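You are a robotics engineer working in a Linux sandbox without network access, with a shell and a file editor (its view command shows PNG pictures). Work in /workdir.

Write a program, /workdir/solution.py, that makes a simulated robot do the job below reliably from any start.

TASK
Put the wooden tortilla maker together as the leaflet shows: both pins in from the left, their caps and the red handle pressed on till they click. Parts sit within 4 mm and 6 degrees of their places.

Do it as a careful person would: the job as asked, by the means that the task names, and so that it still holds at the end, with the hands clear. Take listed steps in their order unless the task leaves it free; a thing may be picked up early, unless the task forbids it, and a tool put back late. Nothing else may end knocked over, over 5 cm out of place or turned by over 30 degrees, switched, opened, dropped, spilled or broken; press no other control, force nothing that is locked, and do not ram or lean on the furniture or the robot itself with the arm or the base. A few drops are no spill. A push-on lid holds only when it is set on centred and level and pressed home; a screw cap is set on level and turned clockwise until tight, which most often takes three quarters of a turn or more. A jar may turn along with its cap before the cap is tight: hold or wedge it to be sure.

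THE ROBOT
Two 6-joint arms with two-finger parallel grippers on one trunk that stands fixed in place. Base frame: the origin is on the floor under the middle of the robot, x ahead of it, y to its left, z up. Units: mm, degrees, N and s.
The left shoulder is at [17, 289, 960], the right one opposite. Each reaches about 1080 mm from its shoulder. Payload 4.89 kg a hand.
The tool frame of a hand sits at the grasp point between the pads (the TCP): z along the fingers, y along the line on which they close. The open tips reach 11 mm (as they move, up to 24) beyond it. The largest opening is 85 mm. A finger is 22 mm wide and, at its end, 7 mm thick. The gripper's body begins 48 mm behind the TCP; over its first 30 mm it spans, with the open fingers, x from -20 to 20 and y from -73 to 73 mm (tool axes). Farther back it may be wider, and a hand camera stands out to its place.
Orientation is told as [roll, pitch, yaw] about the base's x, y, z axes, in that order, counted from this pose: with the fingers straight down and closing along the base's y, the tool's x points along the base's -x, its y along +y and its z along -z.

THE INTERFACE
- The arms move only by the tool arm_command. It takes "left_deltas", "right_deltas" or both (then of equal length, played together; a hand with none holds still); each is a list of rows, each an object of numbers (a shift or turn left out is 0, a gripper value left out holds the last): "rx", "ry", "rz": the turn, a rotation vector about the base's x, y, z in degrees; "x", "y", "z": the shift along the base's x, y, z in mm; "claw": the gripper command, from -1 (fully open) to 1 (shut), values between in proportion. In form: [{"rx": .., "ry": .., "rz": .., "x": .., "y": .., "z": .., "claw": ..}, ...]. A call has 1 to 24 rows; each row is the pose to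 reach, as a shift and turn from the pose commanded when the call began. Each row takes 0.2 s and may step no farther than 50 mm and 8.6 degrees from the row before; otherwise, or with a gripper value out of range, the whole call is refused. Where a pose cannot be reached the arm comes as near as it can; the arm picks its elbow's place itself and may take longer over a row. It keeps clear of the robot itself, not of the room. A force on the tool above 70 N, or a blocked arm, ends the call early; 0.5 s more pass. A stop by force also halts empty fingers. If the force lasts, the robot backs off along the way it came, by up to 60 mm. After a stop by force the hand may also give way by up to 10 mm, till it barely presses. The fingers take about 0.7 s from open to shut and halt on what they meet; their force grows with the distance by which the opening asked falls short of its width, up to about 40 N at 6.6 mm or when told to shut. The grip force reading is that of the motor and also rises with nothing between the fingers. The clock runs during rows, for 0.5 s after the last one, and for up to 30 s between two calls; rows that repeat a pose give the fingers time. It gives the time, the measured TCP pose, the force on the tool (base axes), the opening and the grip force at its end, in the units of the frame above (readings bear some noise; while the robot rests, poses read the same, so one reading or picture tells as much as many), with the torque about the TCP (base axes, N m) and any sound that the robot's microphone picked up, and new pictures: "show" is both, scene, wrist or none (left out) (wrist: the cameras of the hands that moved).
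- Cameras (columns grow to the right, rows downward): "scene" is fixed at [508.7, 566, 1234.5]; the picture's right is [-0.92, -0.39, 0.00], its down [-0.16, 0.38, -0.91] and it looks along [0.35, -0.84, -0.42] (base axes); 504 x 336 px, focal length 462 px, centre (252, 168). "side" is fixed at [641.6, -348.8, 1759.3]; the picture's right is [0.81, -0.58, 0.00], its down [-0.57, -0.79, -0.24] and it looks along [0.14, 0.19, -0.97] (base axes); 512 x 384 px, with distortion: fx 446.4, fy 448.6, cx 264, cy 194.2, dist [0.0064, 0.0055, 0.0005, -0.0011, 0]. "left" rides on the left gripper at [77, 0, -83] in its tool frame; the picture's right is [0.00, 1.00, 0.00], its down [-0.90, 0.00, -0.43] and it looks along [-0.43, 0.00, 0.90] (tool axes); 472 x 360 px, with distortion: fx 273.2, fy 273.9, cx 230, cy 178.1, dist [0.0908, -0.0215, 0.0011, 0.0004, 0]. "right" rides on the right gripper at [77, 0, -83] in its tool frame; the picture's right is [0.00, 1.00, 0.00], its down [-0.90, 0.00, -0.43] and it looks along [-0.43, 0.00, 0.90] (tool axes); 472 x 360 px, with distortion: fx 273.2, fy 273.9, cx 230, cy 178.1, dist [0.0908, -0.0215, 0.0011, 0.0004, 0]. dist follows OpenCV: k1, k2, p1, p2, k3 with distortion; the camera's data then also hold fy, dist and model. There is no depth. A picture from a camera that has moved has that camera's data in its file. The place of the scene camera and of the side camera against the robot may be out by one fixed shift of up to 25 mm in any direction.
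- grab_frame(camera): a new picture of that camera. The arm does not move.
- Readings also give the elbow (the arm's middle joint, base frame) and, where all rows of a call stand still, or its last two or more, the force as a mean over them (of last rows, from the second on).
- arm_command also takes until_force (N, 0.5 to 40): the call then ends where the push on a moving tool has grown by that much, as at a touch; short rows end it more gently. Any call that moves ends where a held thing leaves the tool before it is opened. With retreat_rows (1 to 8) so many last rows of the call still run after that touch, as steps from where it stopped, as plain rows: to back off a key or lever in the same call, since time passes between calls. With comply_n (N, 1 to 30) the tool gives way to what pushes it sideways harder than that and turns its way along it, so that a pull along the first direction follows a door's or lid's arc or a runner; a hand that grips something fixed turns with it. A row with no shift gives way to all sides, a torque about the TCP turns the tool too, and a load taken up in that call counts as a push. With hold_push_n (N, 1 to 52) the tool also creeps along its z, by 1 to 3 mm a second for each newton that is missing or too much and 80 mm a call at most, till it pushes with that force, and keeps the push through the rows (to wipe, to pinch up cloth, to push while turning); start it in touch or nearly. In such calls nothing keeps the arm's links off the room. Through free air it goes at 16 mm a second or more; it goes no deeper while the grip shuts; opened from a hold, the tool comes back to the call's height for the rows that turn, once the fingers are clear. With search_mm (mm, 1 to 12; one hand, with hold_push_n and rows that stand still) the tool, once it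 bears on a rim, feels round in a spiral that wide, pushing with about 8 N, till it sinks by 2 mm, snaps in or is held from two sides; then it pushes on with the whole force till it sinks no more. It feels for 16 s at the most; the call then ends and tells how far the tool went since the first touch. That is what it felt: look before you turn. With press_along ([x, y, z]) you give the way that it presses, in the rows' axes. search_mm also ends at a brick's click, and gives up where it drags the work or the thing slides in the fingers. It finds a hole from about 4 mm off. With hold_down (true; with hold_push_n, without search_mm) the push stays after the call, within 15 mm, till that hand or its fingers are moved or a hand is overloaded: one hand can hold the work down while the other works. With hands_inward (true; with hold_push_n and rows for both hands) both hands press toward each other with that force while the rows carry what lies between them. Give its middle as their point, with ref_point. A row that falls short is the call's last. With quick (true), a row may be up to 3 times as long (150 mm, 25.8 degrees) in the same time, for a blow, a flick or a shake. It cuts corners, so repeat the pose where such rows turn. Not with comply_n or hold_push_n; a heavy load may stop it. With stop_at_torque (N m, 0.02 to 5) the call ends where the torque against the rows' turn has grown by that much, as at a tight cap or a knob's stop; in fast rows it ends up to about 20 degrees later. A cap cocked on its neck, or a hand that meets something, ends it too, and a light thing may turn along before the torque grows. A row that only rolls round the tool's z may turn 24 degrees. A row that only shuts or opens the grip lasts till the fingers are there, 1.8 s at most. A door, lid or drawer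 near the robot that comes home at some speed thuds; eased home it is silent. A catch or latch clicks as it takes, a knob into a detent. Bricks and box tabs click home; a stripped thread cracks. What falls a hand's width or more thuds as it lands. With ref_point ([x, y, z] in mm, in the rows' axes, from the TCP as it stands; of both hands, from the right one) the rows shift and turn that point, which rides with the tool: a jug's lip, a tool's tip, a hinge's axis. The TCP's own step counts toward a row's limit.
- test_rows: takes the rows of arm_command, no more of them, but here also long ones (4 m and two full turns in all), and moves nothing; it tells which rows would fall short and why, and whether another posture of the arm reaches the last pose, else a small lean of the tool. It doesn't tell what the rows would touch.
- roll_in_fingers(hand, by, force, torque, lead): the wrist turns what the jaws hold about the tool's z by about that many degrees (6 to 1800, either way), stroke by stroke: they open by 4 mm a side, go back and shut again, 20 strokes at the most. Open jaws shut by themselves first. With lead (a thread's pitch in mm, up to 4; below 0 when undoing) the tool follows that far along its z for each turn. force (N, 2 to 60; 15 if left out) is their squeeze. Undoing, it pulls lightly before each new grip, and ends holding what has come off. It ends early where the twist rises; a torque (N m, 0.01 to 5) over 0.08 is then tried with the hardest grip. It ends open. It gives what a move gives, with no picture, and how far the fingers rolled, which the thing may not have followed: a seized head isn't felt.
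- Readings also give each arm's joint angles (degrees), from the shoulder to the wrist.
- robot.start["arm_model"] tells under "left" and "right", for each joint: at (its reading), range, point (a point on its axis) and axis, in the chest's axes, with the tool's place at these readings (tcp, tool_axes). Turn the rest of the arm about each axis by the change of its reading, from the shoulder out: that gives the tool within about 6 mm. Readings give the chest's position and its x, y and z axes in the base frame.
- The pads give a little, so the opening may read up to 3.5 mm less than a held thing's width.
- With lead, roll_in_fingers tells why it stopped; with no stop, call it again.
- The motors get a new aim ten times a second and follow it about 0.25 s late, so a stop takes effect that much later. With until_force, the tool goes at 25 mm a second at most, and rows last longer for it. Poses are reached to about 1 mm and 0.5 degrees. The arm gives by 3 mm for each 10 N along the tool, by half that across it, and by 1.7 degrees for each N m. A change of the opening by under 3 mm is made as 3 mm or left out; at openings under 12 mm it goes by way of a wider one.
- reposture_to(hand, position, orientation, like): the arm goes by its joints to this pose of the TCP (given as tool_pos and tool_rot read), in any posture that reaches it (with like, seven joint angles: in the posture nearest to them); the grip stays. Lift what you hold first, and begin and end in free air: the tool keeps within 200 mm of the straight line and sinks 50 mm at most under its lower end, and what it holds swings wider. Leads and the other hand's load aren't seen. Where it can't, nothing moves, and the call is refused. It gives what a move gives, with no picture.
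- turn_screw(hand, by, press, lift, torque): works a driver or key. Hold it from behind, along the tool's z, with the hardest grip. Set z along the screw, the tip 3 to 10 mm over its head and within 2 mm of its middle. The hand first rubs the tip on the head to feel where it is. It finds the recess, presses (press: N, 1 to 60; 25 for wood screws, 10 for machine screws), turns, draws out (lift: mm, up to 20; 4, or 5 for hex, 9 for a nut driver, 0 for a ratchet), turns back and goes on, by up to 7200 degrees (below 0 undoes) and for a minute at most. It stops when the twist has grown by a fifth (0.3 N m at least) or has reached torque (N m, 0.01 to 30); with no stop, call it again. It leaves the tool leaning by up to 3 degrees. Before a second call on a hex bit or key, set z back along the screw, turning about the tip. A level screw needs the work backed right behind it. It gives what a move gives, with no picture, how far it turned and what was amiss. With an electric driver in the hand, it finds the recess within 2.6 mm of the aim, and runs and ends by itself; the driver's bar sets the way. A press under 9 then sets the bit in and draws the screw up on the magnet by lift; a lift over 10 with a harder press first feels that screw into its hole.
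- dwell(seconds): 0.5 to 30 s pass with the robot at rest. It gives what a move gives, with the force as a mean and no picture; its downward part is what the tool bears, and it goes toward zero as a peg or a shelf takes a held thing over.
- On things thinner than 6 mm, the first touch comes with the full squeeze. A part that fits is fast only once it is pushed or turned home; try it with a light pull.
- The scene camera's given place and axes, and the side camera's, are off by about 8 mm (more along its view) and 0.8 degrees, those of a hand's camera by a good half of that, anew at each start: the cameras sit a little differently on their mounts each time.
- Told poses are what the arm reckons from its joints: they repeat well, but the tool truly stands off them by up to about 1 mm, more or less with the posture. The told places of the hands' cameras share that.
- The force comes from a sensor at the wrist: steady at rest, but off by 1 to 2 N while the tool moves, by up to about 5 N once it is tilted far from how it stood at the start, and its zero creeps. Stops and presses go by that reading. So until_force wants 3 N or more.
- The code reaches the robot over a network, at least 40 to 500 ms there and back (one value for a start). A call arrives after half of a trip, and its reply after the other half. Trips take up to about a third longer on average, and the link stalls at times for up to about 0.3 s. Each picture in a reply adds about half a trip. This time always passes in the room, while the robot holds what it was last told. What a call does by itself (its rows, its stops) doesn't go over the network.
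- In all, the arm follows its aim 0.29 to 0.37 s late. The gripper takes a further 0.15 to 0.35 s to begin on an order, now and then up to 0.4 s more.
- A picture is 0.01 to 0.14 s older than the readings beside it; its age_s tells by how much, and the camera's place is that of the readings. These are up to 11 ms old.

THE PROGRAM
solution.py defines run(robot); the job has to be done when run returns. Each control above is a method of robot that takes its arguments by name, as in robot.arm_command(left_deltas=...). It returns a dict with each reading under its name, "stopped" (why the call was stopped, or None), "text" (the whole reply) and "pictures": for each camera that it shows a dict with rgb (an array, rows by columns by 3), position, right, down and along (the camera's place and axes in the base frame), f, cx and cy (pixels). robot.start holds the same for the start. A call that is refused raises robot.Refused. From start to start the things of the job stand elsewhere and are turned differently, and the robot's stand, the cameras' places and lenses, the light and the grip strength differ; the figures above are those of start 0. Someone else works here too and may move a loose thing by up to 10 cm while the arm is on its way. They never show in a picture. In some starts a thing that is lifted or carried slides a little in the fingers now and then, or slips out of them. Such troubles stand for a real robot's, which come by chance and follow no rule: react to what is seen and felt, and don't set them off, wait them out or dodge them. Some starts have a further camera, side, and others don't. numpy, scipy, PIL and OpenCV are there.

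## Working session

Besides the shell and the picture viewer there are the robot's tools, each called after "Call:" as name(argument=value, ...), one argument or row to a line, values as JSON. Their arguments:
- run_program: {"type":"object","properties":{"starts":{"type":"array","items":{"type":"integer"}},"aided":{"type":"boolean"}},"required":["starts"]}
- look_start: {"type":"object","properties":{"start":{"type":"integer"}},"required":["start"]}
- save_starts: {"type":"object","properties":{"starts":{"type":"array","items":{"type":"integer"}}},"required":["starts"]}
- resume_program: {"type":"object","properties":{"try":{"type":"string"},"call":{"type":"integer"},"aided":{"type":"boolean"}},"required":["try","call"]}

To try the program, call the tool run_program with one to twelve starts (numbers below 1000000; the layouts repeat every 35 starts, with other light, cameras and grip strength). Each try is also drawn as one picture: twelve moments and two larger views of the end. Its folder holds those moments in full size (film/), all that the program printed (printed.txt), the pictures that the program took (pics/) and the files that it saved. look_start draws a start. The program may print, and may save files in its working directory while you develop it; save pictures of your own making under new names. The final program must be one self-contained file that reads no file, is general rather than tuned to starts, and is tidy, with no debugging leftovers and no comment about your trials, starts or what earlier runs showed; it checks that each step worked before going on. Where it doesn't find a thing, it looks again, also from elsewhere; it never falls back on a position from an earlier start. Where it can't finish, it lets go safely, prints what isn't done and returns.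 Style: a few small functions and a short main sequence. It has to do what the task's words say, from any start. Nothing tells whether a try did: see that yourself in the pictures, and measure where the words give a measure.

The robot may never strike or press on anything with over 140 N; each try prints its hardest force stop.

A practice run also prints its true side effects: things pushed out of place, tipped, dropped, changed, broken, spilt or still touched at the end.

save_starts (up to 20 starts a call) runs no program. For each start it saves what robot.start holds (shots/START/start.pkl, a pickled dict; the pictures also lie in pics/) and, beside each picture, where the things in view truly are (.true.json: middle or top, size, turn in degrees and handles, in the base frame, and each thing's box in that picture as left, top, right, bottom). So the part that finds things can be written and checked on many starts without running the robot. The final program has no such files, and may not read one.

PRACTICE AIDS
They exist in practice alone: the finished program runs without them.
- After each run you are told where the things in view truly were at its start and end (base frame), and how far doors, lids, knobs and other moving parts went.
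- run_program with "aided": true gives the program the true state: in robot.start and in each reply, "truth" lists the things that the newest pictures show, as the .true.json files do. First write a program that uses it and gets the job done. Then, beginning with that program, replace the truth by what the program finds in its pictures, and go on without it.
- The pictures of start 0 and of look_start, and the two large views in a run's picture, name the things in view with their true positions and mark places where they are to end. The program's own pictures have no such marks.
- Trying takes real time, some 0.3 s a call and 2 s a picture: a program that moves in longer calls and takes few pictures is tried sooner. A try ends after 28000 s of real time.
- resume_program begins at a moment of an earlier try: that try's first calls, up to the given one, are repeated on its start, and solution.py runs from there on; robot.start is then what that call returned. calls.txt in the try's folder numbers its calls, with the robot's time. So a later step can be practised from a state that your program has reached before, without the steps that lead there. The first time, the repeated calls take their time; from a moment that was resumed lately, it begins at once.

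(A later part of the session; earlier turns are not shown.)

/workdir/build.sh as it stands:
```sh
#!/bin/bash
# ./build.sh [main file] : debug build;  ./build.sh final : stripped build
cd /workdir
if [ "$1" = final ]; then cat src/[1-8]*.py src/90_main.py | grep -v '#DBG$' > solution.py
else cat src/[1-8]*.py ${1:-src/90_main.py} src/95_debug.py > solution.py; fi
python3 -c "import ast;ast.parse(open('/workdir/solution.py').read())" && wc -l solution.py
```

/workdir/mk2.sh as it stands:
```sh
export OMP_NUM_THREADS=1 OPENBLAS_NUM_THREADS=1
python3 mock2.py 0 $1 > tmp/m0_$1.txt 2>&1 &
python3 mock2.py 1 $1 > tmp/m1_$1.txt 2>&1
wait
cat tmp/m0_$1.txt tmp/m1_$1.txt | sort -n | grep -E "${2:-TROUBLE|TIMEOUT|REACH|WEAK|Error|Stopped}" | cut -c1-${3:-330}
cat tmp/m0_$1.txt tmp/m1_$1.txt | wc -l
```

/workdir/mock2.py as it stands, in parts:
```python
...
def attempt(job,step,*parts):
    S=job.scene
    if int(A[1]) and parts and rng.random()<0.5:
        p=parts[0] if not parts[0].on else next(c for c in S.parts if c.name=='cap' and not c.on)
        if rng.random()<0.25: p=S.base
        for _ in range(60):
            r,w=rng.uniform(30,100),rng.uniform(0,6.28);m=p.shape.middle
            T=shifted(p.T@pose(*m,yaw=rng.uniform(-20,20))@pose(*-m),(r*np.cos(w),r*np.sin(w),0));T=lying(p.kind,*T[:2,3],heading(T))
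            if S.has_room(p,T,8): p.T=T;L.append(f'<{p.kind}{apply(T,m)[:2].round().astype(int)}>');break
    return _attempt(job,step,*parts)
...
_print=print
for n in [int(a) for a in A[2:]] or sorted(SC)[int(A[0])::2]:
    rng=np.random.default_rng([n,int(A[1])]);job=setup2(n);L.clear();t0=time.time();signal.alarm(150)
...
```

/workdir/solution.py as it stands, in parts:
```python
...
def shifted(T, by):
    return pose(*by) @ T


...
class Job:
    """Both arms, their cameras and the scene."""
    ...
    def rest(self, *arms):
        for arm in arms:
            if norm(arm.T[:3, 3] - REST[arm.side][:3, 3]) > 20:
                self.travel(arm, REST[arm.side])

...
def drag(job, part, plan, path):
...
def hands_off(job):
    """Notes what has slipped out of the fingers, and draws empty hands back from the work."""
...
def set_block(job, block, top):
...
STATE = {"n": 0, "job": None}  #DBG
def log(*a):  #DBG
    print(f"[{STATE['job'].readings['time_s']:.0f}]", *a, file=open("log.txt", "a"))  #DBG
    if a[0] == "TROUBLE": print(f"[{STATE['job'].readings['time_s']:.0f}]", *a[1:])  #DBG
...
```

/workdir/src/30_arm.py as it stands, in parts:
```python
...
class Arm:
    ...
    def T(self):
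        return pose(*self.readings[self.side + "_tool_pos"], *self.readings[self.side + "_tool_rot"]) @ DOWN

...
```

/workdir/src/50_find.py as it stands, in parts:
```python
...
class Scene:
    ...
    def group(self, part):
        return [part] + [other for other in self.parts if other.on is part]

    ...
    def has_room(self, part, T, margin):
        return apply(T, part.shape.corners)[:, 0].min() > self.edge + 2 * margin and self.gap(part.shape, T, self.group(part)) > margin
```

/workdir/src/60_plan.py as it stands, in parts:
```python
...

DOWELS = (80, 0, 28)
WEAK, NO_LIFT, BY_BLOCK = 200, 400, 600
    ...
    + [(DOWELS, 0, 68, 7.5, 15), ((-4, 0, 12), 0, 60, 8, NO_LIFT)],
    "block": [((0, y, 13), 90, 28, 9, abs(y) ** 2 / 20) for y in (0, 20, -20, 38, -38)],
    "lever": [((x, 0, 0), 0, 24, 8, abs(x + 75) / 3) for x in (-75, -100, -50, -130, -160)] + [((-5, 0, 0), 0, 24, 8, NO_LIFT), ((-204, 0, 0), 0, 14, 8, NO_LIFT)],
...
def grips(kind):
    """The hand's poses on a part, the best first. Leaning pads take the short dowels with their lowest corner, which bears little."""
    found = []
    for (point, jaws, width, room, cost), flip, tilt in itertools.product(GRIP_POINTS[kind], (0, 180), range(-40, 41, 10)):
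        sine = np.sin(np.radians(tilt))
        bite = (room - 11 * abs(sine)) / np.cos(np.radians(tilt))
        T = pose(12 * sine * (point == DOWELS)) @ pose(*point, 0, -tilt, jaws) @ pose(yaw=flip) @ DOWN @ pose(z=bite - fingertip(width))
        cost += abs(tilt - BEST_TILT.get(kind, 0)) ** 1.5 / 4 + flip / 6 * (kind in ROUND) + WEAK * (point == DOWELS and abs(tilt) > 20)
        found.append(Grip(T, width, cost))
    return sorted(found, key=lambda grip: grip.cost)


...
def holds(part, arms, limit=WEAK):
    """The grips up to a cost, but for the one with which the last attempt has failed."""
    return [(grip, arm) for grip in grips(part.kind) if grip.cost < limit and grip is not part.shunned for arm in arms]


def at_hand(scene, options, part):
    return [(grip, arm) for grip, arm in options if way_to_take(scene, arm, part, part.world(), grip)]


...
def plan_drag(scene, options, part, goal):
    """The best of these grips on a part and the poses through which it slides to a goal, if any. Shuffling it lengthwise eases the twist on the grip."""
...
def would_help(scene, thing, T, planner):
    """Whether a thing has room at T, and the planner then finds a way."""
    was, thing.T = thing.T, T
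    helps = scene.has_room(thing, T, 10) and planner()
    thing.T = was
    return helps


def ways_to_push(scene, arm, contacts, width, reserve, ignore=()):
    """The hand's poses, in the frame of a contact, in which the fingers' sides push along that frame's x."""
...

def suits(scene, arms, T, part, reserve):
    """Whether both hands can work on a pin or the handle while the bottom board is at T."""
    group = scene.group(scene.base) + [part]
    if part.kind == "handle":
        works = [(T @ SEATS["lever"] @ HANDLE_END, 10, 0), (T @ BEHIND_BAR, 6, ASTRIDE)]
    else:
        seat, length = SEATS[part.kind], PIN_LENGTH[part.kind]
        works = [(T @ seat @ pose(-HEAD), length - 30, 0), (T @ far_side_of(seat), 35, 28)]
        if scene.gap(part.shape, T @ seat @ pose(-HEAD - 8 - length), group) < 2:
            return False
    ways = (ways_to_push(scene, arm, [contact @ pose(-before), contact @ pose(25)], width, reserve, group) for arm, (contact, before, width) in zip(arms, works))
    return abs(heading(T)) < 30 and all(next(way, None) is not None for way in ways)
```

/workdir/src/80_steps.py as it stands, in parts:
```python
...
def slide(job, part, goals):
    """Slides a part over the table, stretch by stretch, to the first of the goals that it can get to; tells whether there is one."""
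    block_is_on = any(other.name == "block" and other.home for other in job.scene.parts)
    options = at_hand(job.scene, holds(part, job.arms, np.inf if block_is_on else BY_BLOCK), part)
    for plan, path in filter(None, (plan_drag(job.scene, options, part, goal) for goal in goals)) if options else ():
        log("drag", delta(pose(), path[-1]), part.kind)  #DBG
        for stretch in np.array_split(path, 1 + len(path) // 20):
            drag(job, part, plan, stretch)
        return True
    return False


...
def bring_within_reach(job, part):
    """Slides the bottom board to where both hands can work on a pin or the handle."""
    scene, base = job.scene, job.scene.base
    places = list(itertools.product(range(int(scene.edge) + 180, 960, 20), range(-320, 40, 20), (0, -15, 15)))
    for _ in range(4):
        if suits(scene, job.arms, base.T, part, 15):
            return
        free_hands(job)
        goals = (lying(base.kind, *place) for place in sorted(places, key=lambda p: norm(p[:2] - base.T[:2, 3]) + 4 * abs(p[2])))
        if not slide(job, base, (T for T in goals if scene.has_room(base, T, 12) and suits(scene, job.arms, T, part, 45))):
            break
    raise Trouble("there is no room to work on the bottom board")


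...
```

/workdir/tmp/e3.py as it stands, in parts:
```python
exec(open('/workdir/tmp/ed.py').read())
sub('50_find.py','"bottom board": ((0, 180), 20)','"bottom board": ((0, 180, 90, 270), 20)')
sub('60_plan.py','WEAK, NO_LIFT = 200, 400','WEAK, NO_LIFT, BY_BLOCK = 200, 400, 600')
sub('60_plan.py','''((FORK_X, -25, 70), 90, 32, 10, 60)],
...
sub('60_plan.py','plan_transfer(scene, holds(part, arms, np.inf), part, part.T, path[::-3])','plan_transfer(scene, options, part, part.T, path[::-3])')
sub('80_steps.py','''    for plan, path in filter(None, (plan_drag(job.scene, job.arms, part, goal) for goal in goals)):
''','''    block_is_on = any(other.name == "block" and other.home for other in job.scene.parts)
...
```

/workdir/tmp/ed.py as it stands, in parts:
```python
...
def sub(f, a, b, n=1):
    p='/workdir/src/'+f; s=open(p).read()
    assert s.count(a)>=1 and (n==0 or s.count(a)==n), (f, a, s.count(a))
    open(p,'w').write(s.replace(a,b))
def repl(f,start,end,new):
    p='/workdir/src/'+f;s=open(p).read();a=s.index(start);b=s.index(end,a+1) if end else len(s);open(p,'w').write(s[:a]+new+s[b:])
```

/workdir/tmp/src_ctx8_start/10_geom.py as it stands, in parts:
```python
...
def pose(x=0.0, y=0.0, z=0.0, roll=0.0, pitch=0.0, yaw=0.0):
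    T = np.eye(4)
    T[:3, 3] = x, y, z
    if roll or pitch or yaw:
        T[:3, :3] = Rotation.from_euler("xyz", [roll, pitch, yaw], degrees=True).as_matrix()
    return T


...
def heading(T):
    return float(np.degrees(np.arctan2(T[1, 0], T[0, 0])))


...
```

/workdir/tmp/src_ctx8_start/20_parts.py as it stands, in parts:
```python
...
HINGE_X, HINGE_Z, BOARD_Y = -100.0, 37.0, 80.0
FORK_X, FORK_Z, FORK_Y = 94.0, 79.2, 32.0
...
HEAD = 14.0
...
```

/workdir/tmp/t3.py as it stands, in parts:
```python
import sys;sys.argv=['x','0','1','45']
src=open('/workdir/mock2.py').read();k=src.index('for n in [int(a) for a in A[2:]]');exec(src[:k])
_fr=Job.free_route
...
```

```bash
cd /workdir && bash mk2.sh 3; bash mk2.sh 4
```

```text
63 9s drag:to toR loL <cap[ 838 -499]> caR blR <short pin[1056 -522]> drag:bo boR leR <short pin[1061 -451]> shR shL <bottom board[915 -64]> caR haR TROUBLE the right hand cannot get at the work Stopped because the right hand cannot get at the work. Not done: the h
73 150s <top board[999  42]> toL toR loL <bottom board[ 982 -191]> caR TROUBLE there is no way to take the block to its place TIMEOUT set_block/fetch/pick_up/make_way/slide/<genexpr>
34
34
```

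```bash
cd /workdir && cat > tmp/e4.py <<'EOF'
exec(open('/workdir/tmp/ed.py').read())
repl('60_plan.py','DOWELS = (80, 0, 28)','    "block": [','''DOWELS = 68

# Ranks of cost: grips that bear little, that only serve to drag, and that drag the bottom board by what is mounted on it.
WEAK, NO_LIFT, MOUNTED = 200, 400, {"long pin": 600, "block": 1000}

# For each kind of part: the point between the pads, the jaws' turn, the width, the room under that point, a cost.
BY_HEAD = (-HEAD / 2, 0, 7), 90, HEAD, 2, NO_LIFT
GRIP_POINTS = {
    "bottom board": [((FORK_X, 0, 68), 0, 64, 16, 0), *(((FORK_X, y, 70), 90, 32, 10, 60) for y in (25, -25)),
                     *(((HINGE_X, y, 38), 0, 48, 10, 90) for y in (55.5, -55.5)), ((-20, 0, 53), 0, DOWELS, 7.5, MOUNTED["long pin"]),
                     *(((-20, y, 58), 90, 28, 9, MOUNTED["block"] + abs(y)) for y in (0, 38, -38))],
    "top board": [((125, y, 28), 90, 16, 7.5, cost) for y, cost in ((0, 0), (20, 25), (-20, 25), (48, NO_LIFT), (-48, NO_LIFT))]
    + [((80, 0, 28), 0, DOWELS, 7.5, 15), ((-4, 0, 12), 0, 60, 8, NO_LIFT)],
''')
sub('60_plan.py','point == DOWELS','width == DOWELS',2)
sub('80_steps.py','''    block_is_on = any(other.name == "block" and other.home for other in job.scene.parts)
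    options = at_hand(job.scene, holds(part, job.arms, np.inf if block_is_on else BY_BLOCK), part)
''','''    limit = min(MOUNTED.get(other.name, np.inf) for other in job.scene.parts if not other.home)
    options = at_hand(job.scene, holds(part, job.arms, limit), part)
''')
s=open('/workdir/mock2.py').read()
s=s.replace("if int(A[1]) and parts and rng.random()<0.5:","first=int(A[1])>=100\n    if int(A[1]) and parts and (parts[0].name=='top board' if first else rng.random()<0.5):").replace("if rng.random()<0.25: p=S.base","if rng.random()<(0.7 if first else 0.25): p=S.base").replace("rng.uniform(30,100)","rng.uniform(50,100)")
open('/workdir/mock2.py','w').write(s)
EOF
cat > tmp/t4.py <<'EOF'
import sys;sys.argv=['x','0','3','63']
src=open('/workdir/mock2.py').read();k=src.index('for n in [int(a) for a in A[2:]]');exec(src[:k])
_sb=stand_by
def stand_by(job,arm,contact,width,travel=25):
    try: return _sb(job,arm,contact,width,travel)
    except Trouble:
        other,contacts=job.other(arm),[job.scene.base.T@contact@pose(x) for x in (-6,travel)]
        _print(heading(job.scene.base.T),len(list(ways_to_push(job.scene,arm,contacts,width,0))),len(list(ways_to_push(job.scene,arm,contacts,width,0,job.scene.group(job.scene.base)))));sys.exit()
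exec(src[k:])
EOF
python3 tmp/t4.py; python3 tmp/e4.py; bash mk2.sh 100; bash mk2.sh 101
```

```text
10.137046137887543 0 5
34
76 11s <bottom board[ 941 -192]> toR WEAK loL caR blR drag:bo boR leR shR shL caR haR
34
```

```bash
cd /workdir && cat > tmp/e5.py <<'EOF'
exec(open('/workdir/tmp/ed.py').read())
sub('60_plan.py','''def suits(scene, arms, T, part, reserve):
    """Whether both hands can work on a pin or the handle while the bottom board is at T."""
    group = scene.group(scene.base) + [part]
''','''def suits(scene, arms, part, reserve):
    """Whether the bottom board lies so that both hands can work on a pin or the handle."""
    T = scene.base.T
''')
sub('60_plan.py','pose(-HEAD - 8 - length), group)','pose(-HEAD - 8 - length), [part])')
sub('60_plan.py','width, reserve, group)','width, reserve, [part])')
sub('80_steps.py','suits(scene, job.arms, base.T, part, 15)','suits(scene, job.arms, part, 15)')
sub('80_steps.py','scene.has_room(base, T, 12) and suits(scene, job.arms, T, part, 45)','would_help(scene, base, T, lambda: suits(scene, job.arms, part, 45))')
sub('60_plan.py','scene.has_room(thing, T, 10) and planner()','scene.has_room(thing, T, 11) and planner()')
EOF
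python3 tmp/e5.py; bash mk2.sh 0; bash mk2.sh 3; cat res.sh
```

```text
65 10s toR WEAK loL caR blR drag:bo boR leR shR shL caR haR
34
65 10s toR WEAK <bottom board[ 918 -221]> loL caR blR drag:bo boR leR shR shL caR <handle[ 955 -599]> haR
34
#!/bin/bash
# res.sh run checkpoint calls first [last]   (steps: 0 survey 1 top 2 long pin 3 cap 4 block 5 drag 6 lever 7 short pin 8 cap 9 handle)
cd /workdir; ./build.sh
printf 'STATE.update(restore=lambda robot: restore(robot, "/workdir/runs/%s/cp_%s.pkl", %s), first=%s, last=%s)\n' $1 $2 $3 $4 ${5:-99} >> solution.py
```

```bash
cd /workdir && sed -i 's/scene.has_room(thing, T, 11)/scene.has_room(thing, T, 10)/' src/60_plan.py && grep "CHECKPOINT\|gripped" runs/030_start77/log.txt | cut -c1-70 | head -24; grep "found" runs/030_start77/log.txt | head -9; cat > tmp/dragtest.py <<'EOF'

def force_slide(job, part, lo, hi, shifts, yaw=0):
    options = at_hand(job.scene, [(g, a) for g, a in holds(part, job.arms, np.inf) if lo(g)], part)
    log("options", len(options))
    for s in shifts:
        r = plan_drag(job.scene, options, part, shifted(part.T @ pose(yaw=yaw), s))
        if r:
            log("drag", s, yaw)
            try: drag(job, part, *r)
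            except Trouble as e: log("TROUBLE", e); hands_off(job)
            return
def run(robot):
    job = STATE["job"] = Job(robot) if False else STATE["restore"](robot)
    S = job.scene
    sh = [(-40, 0, 0), (-30, -30, 0), (-30, 30, 0), (0, 40, 0), (-20, 0, 0), (0, 20, 0), (20, 0, 0), (0, -30, 0)]
    if STATE["first"] == 1:
        force_slide(job, S.parts[8], lambda g: g.cost >= NO_LIFT, 0, sh)
        force_slide(job, S.parts[7], lambda g: g.cost >= NO_LIFT, 0, sh)
        force_slide(job, S.base, lambda g: g.width == 48, 0, sh)
    else:
        force_slide(job, S.base, lambda g: g.width == 68, 0, sh[2:], 8)
        set_block(job, S.parts[4], S.parts[1])
        force_slide(job, S.base, lambda g: g.width == 28, 0, [(20, -30, 0)] + sh, -8)
        force_slide(job, S.base, lambda g: g.width == 28 and abs(g.T[1, 3]) > 30, 0, sh[2:], 5)
    job.rest(job.left, job.right)
EOF
C=$(awk '/CHECKPOINT 1 /{print $4}' runs/030_start77/log.txt); ./res.sh 030_start77 1 $C 1; cat tmp/dragtest.py >> solution.py; echo $C
```

```text
[0] CHECKPOINT 0 None
[36] CHECKPOINT 1 18
[79] gripped 18.0 [-0.19 -1.3   1.27] 35.1 (-0.4 -0.2 0.3 | -0.1 0.0 -
[100] gripped 18.0 [ 0.71 -0.12  0.93] 34.6 (0.1 0.3 -0.0 | -0.1 -0.3 
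[132] CHECKPOINT 2 47
[150] gripped 8.0 [-0.77  0.16  0.03] 34.6 (-0.1 -0.3 0.7 | 0.1 0.1 0.
[217] CHECKPOINT 3 81
[250] gripped 18.0 [ 0.75 -0.07  0.5 ] 35.0 (0.2 -0.8 -1.0 | -0.0 0.3 
[303] CHECKPOINT 4 121
[321] gripped 28.0 [ 0.48 -0.2  -0.07] 34.7 (-0.5 -0.3 0.2 | -0.1 0.0 
[354] CHECKPOINT 5 142
[372] gripped 64.0 [ 0.15 -0.36  0.47] 35.4 (-0.3 -0.4 -0.1 | -0.2 0.1
[389] CHECKPOINT 6 154
[400] gripped 24.0 [-0.15  0.01  0.47] 34.4 (-0.1 -0.4 -0.3 | -0.1 -0.
[433] CHECKPOINT 7 172
[450] gripped 7.5 [0.52 0.19 0.68] 34.6 (-0.0 0.0 0.0 | 0.1 0.2 0.0)
[481] gripped 8.0 [ 0.26 -0.18  0.79] 34.6 (-0.7 0.4 -0.5 | -0.2 -0.0 
[535] CHECKPOINT 8 215
[568] gripped 18.0 [ 0.27 -0.33  0.52] 35.1 (0.1 -0.0 0.2 | 0.2 0.2 -0
[622] CHECKPOINT 9 255
[658] gripped 28.0 [ 0.03 -0.28 -0.23] 34.9 (0.9 -0.2 -0.1 | -0.1 0.1 
[36] found bottom board 0.61 (array([ 892., -210.]), 14)
[36] found top board 0.52 (array([1011.,   92.]), -91)
[36] found lever 0.67 (array([1030., -346.]), 6)
[36] found handle 0.74 (array([ 797., -479.]), 83)
[36] found block 0.83 (array([741.,  -4.]), 122)
[36] found cap 0.6 (array([ 764., -375.]), 109)
[36] found cap 0.6 (array([ 688., -309.]), 96)
[36] found long pin 0.53 (array([ 712., -101.]), -99)
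[36] found short pin 0.4 (array([ 956., -415.]), -81)
1951 solution.py
18
```

Call:
resume_program(
  try="030_start77",
  call=18,
  aided=true,
)

```text
start 77: the program ran to its end; ended at 104 s after 34 calls; force stops 0; side effects: none; picture: runs/032_start77/film.png
truly, at the start (base frame, mm): bottom board middle [893.0, -211.0, 788.0], turned -76.0 degrees; top board middle [1011.0, 8.0, 757.0], turned 180.0 degrees; pressure block middle [741.0, -5.0, 751.0], turned 32.0 degrees; wooden lever middle [931.0, -357.0, 752.0], turned -84.0 degrees; long pin middle [701.0, -179.0, 747.0], turned 82.0 degrees; short pin middle [961.0, -447.0, 747.0], turned 99.0 degrees; pin cap middle [689.0, -311.0, 749.0], turned 171.0 degrees; pin cap middle [764.0, -376.0, 749.0], turned -173.0 degrees; lever handle middle [797.0, -480.0, 754.0], turned 172.0 degrees
truly, at the end (base frame, mm): bottom board middle [858.0, -212.0, 788.0], turned -77.0 degrees; top board middle [1011.0, 8.0, 757.0], turned 180.0 degrees; pressure block middle [741.0, -5.0, 751.0], turned 32.0 degrees; wooden lever middle [931.0, -357.0, 752.0], turned -84.0 degrees; long pin middle [680.0, -181.0, 747.0], turned 82.0 degrees; short pin middle [921.0, -447.0, 747.0], turned 99.0 degrees; pin cap middle [689.0, -311.0, 749.0], turned 171.0 degrees; pin cap middle [764.0, -376.0, 749.0], turned -173.0 degrees; lever handle middle [797.0, -480.0, 754.0], turned 172.0 degrees; brown carton right bottom flap middle [746.0, 405.0, 744.0], turned to -0.0 degrees (shut 90.0, open 0.0); brown carton back bottom flap middle [742.0, 443.0, 751.0], turned to 0.0 degrees (shut 90.0, open 0.0); brown carton right wall middle [832.0, 405.0, 744.0], turned to 2.0 degrees (shut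 90.0, open 0.0); brown carton back wall middle [832.0, 443.0, 751.0], turned to 178.0 degrees (shut 90.0, open 0.0)
truly, parts that move: brown carton right bottom flap turns from 90 (shut) to 0 (open) degrees: -0 at the start, -0 to -0 on the way, -0 at the end; brown carton back bottom flap turns from 90 (shut) to 0 (open) degrees: 0 at the start, 0 to 0 on the way, 0 at the end; brown carton right wall turns from 90 (shut) to 0 (open) degrees: 2 at the start, 2 to 2 on the way, 2 at the end; brown carton back wall turns from 90 (shut) to 0 (open) degrees: 178 at the start, 178 to 178 on the way, 178 at the end
```

```bash
cd /workdir && cut -c1-150 runs/032_start77/log.txt; ./res.sh 030_start77 4 121 4; cat tmp/dragtest.py >> solution.py
```

```text
[36] options 14
[36] drag (-40, 0, 0) 0
[36] plan short pin right (-7.0 -4.2 30.5 | 7.9 -7.9 89.8) 36.0 [0. 0. 0.] [0. 0. 0.]
[44] hover short pin 0.6 (-0.2 0.1 -0.0 | 0.0 0.0 -0.1)
[52] gripped 14.0 [ 0.03 -0.07  0.36] 34.9 (0.1 -0.5 0.3 | -0.0 -0.0 0.0)
[56] dragged (-0.0 -0.3 0.3 | 0.0 0.0 -0.1) [ 0.8 -1.1 -0.1] 14.0
[60] slid 0.61 (-0.3 0.6 -0.3 | 0.0 -0.0 -0.7)
[60] options 34
[60] drag (-20, 0, 0) 0
[60] plan long pin right (-7.0 0.0 29.0 | 0.0 0.0 90.0) 36.0 [0. 0. 0.] [0. 0. 0.]
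[67] hover long pin 0.76 (-1.8 0.2 -0.1 | -0.0 0.0 0.4)
[74] gripped 14.0 [ 0.42 -0.32  0.44] 34.6 (0.6 -0.3 -0.3 | -0.0 0.1 0.4)
[76] dragged (0.6 -0.4 0.0 | -0.1 -0.0 0.0) [ 0.7 -1.  -0.1] 14.0
[81] slid 0.72 (-0.6 -0.2 -0.0 | 0.1 -0.0 0.2)
[81] options 27
[81] drag (-40, 0, 0) 0
[81] plan bottom board right (-100.0 -55.5 49.2 | 0.0 0.0 0.0) 70 [0. 0. 0.] [0. 0. 0.]
[86] hover bottom board 0.75 (0.5 0.1 0.0 | 0.0 0.0 0.0)
[94] gripped 48.8 [0.59 0.13 0.95] 35.0 (-0.1 -0.3 -0.2 | 0.0 0.0 -0.0)
[96] dragged (1.5 -2.0 -0.3 | -0.1 -0.2 -0.7) [3.2 0.2 0.8] 49.2
[100] slid 0.79 (3.9 0.4 0.3 | 0.1 0.2 -0.2)
1951 solution.py
```

Call:
resume_program(
  try="030_start77",
  call=121,
  aided=true,
)

```text
start 77: the program ran to its end; ended at 425 s after 53 calls; force stops 0; side effects: none; picture: runs/033_start77/film.png
truly, at the start (base frame, mm): bottom board middle [893.0, -211.0, 788.0], turned -76.0 degrees; top board middle [1011.0, 8.0, 757.0], turned 180.0 degrees; pressure block middle [741.0, -5.0, 751.0], turned 32.0 degrees; wooden lever middle [931.0, -357.0, 752.0], turned -84.0 degrees; long pin middle [701.0, -179.0, 747.0], turned 82.0 degrees; short pin middle [961.0, -447.0, 747.0], turned 99.0 degrees; pin cap middle [689.0, -311.0, 749.0], turned 171.0 degrees; pin cap middle [764.0, -376.0, 749.0], turned -173.0 degrees; lever handle middle [797.0, -480.0, 754.0], turned 172.0 degrees
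truly, at the end (base frame, mm): bottom board middle [859.0, -187.0, 788.0], turned -78.0 degrees; top board middle [842.0, -189.0, 782.0], turned -77.0 degrees; pressure block middle [839.0, -190.0, 795.0], turned -76.0 degrees; wooden lever middle [931.0, -357.0, 752.0], turned -84.0 degrees; long pin middle [761.0, -207.0, 777.0], turned -168.0 degrees; short pin middle [961.0, -447.0, 747.0], turned 99.0 degrees; pin cap middle [689.0, -311.0, 749.0], turned 171.0 degrees; pin cap middle [780.0, -295.0, 777.0], turned -168.0 degrees; lever handle middle [797.0, -480.0, 754.0], turned 172.0 degrees; brown carton back bottom flap middle [742.0, 443.0, 751.0], turned to 0.0 degrees (shut 90.0, open 0.0); brown carton right wall middle [832.0, 405.0, 744.0], turned to 2.0 degrees (shut 90.0, open 0.0); brown carton back wall middle [832.0, 443.0, 751.0], turned to 178.0 degrees (shut 90.0, open 0.0)
truly, parts that move: brown carton right bottom flap turns from 90 (shut) to 0 (open) degrees: -0 at the start, -0 to -0 on the way, -0 at the end; brown carton back bottom flap turns from 90 (shut) to 0 (open) degrees: 0 at the start, 0 to 0 on the way, 0 at the end; brown carton right wall turns from 90 (shut) to 0 (open) degrees: 2 at the start, 2 to 2 on the way, 2 at the end; brown carton back wall turns from 90 (shut) to 0 (open) degrees: 178 at the start, 178 to 178 on the way, 178 at the end; brown carton right top flap turns from 90 (shut) to 0 (open) degrees: -0 at the start, -0 to -0 on the way, -0 at the end
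```

```bash
cd /workdir && cut -c1-150 runs/033_start77/log.txt
```

```text
[303] options 6
[303] drag (-30, 30, 0) 8
[303] plan bottom board right (-20.0 0.0 62.3 | 0.0 0.0 0.0) 85 [0. 0. 0.] [0. 0. 0.]
[314] hover bottom board 0.68 (-0.7 -0.8 0.0 | 0.0 0.0 -0.1)
[321] gripped 68.0 [ 0.36 -0.07  0.88] 34.5 (0.1 -0.2 0.1 | 0.1 0.3 -0.2)
[326] dragged (-2.2 1.5 -0.7 | -0.0 0.3 0.1) [-6.4  1.2 -0.2] 67.5
[331] slid 0.57 (0.2 -2.4 0.7 | 0.0 -0.3 -7.0)
[331] plan block right (0.0 0.0 27.5 | -0.0 -0.0 -90.0) 50 [0. 0. 0.] [0. 0. 0.]
[335] hover block 0.76 (0.0 -0.6 0.0 | 0.0 0.0 0.0)
[342] gripped 28.0 [ 0.34 -0.36  0.51] 35.3 (-0.3 0.4 0.4 | -0.0 0.2 0.1)
[347] vantage left -35.0 40 120 90
[354]   base (-0.9 -0.4 0.0 | 0.0 0.0 -0.4) [0.58 0.67]
[354]   locate top board 0.76 (1.0 0.3 0.0 | 0.0 0.0 0.5) 0.70 (1.0 0.6 0.0 | 0.0 0.0 0.4)
[354]   locate block 0.76 (0.5 -0.4 -0.3 | -0.1 -0.3 -0.2) 0.70 (0.5 -0.5 -0.5 | -0.1 -0.3 -0.2)
[354] aim (0.2 -0.4 40.3 | -0.2 -0.1 -0.0)
[357] lead (-0.4 -0.8 -0.2 | -0.2 -0.1 -0.0) [0.4 0.5 0.1] 28.0
[359]   base (0.2 0.0 0.0 | 0.0 0.0 -0.0) [0.62 0.73]
[359]   locate top board 0.74 (0.1 0.5 0.0 | 0.0 0.0 -0.2) 0.68 (0.1 0.6 0.0 | 0.0 0.0 -0.2)
[359]   locate block 0.77 (0.4 -0.1 -0.1 | 0.1 -0.2 0.1) 0.69 (0.4 -0.2 -0.2 | 0.0 -0.2 0.2)
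[359] aim (-0.5 -0.7 -0.0 | -0.5 0.0 0.1)
[360] lead (-0.4 0.5 -0.3 | 0.0 0.0 0.1) [0.9 0.1 0.4] 28.0
[364] lead (0.2 0.4 0.9 | -0.2 -0.1 -0.0) [-0.4  0.3  1.8] 28.0
[368]   base (-0.0 -0.0 0.0 | 0.0 0.0 -0.0) [0.69 0.75]
[368]   locate block 0.83 (-0.1 0.1 0.0 | 0.0 0.0 -0.1) 0.77 (-0.4 0.2 0.3 | -0.1 0.8 -0.2)
[368] CHECK block 0.83 (-0.1 0.1 0.0 | 0.0 0.0 -0.1)
[368] options 66
[368] drag (20, -30, 0) -8
[368] plan bottom board right (-20.0 0.0 72.5 | 0.0 0.0 90.0) 36 [0. 0. 0.] [0. 0. 0.]
[381] hover bottom board 0.66 (1.1 0.2 0.0 | 0.0 0.0 -0.0)
[388] gripped 28.0 [ 0.89 -0.19  0.18] 34.8 (0.3 -0.5 0.1 | -0.1 0.1 -0.1)
[393] dragged (1.3 -0.1 0.2 | -0.1 -0.1 1.4) [ 4.4 -0.7  0.4] 28.5
[398] slid 0.53 (-0.4 0.6 -0.2 | 0.1 0.1 1.3)
[398] options 30
[398] drag (-30, 30, 0) 5
[398] plan bottom board right (-20.0 -38.0 72.5 | 0.0 0.0 90.0) 36 [0. 0. 0.] [0. 0. 0.]
[403] hover bottom board 0.54 (-0.2 0.6 0.0 | 0.0 0.0 0.1)
[411] gripped 28.0 [ 0.61 -0.32  0.48] 34.7 (-0.3 -0.0 -0.4 | 0.0 0.1 -0.0)
[415] dragged (3.3 -0.1 0.4 | -0.1 -0.2 -1.1) [ 5.8  1.9 -0.1] 28.5
[420] slid 0.54 (0.1 -2.6 -0.4 | 0.1 0.2 -2.4)
```

```bash
cd /workdir && export OMP_NUM_THREADS=1 OPENBLAS_NUM_THREADS=1 && (timeout 560 python3 tmp/sva.py 0 030 > tmp/o1.txt 2>&1 & timeout 560 python3 tmp/sva.py 1 030; wait; cat tmp/o1.txt) | cut -c1-200; ./build.sh
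```

```text
030_start71/s004 15s top board CHANGED [ 948. -109.]->[927.  81.]
030_start71/s020 17s top board CHANGED [ 947. -110.]->[927.  80.]
030_start75/s001 26s short pin 0.41 vs 0.23[ 909. -406.]
030_start76/s008 19s short pin 0.45 vs 0.29[790. -58.]
030_start76/s017 19s top board 0.28 vs 0.000
030_start76/s038 18s short pin 0.46 vs 0.29[790. -58.]
030_start71/s012 19s top board CHANGED [ 947. -108.]->[926.  81.]
030_start74/s025 17s lever 0.00 vs 0.04[ 930. -270.]
030_start76/s015 18s cap 0.48 vs 0.27[ 962. -449.]
030_start76/s020 19s short pin 0.47 vs 0.29[790. -58.]
030_start77/s001 19s short pin 0.40 vs 0.23[925. -13.]
1951 solution.py
```

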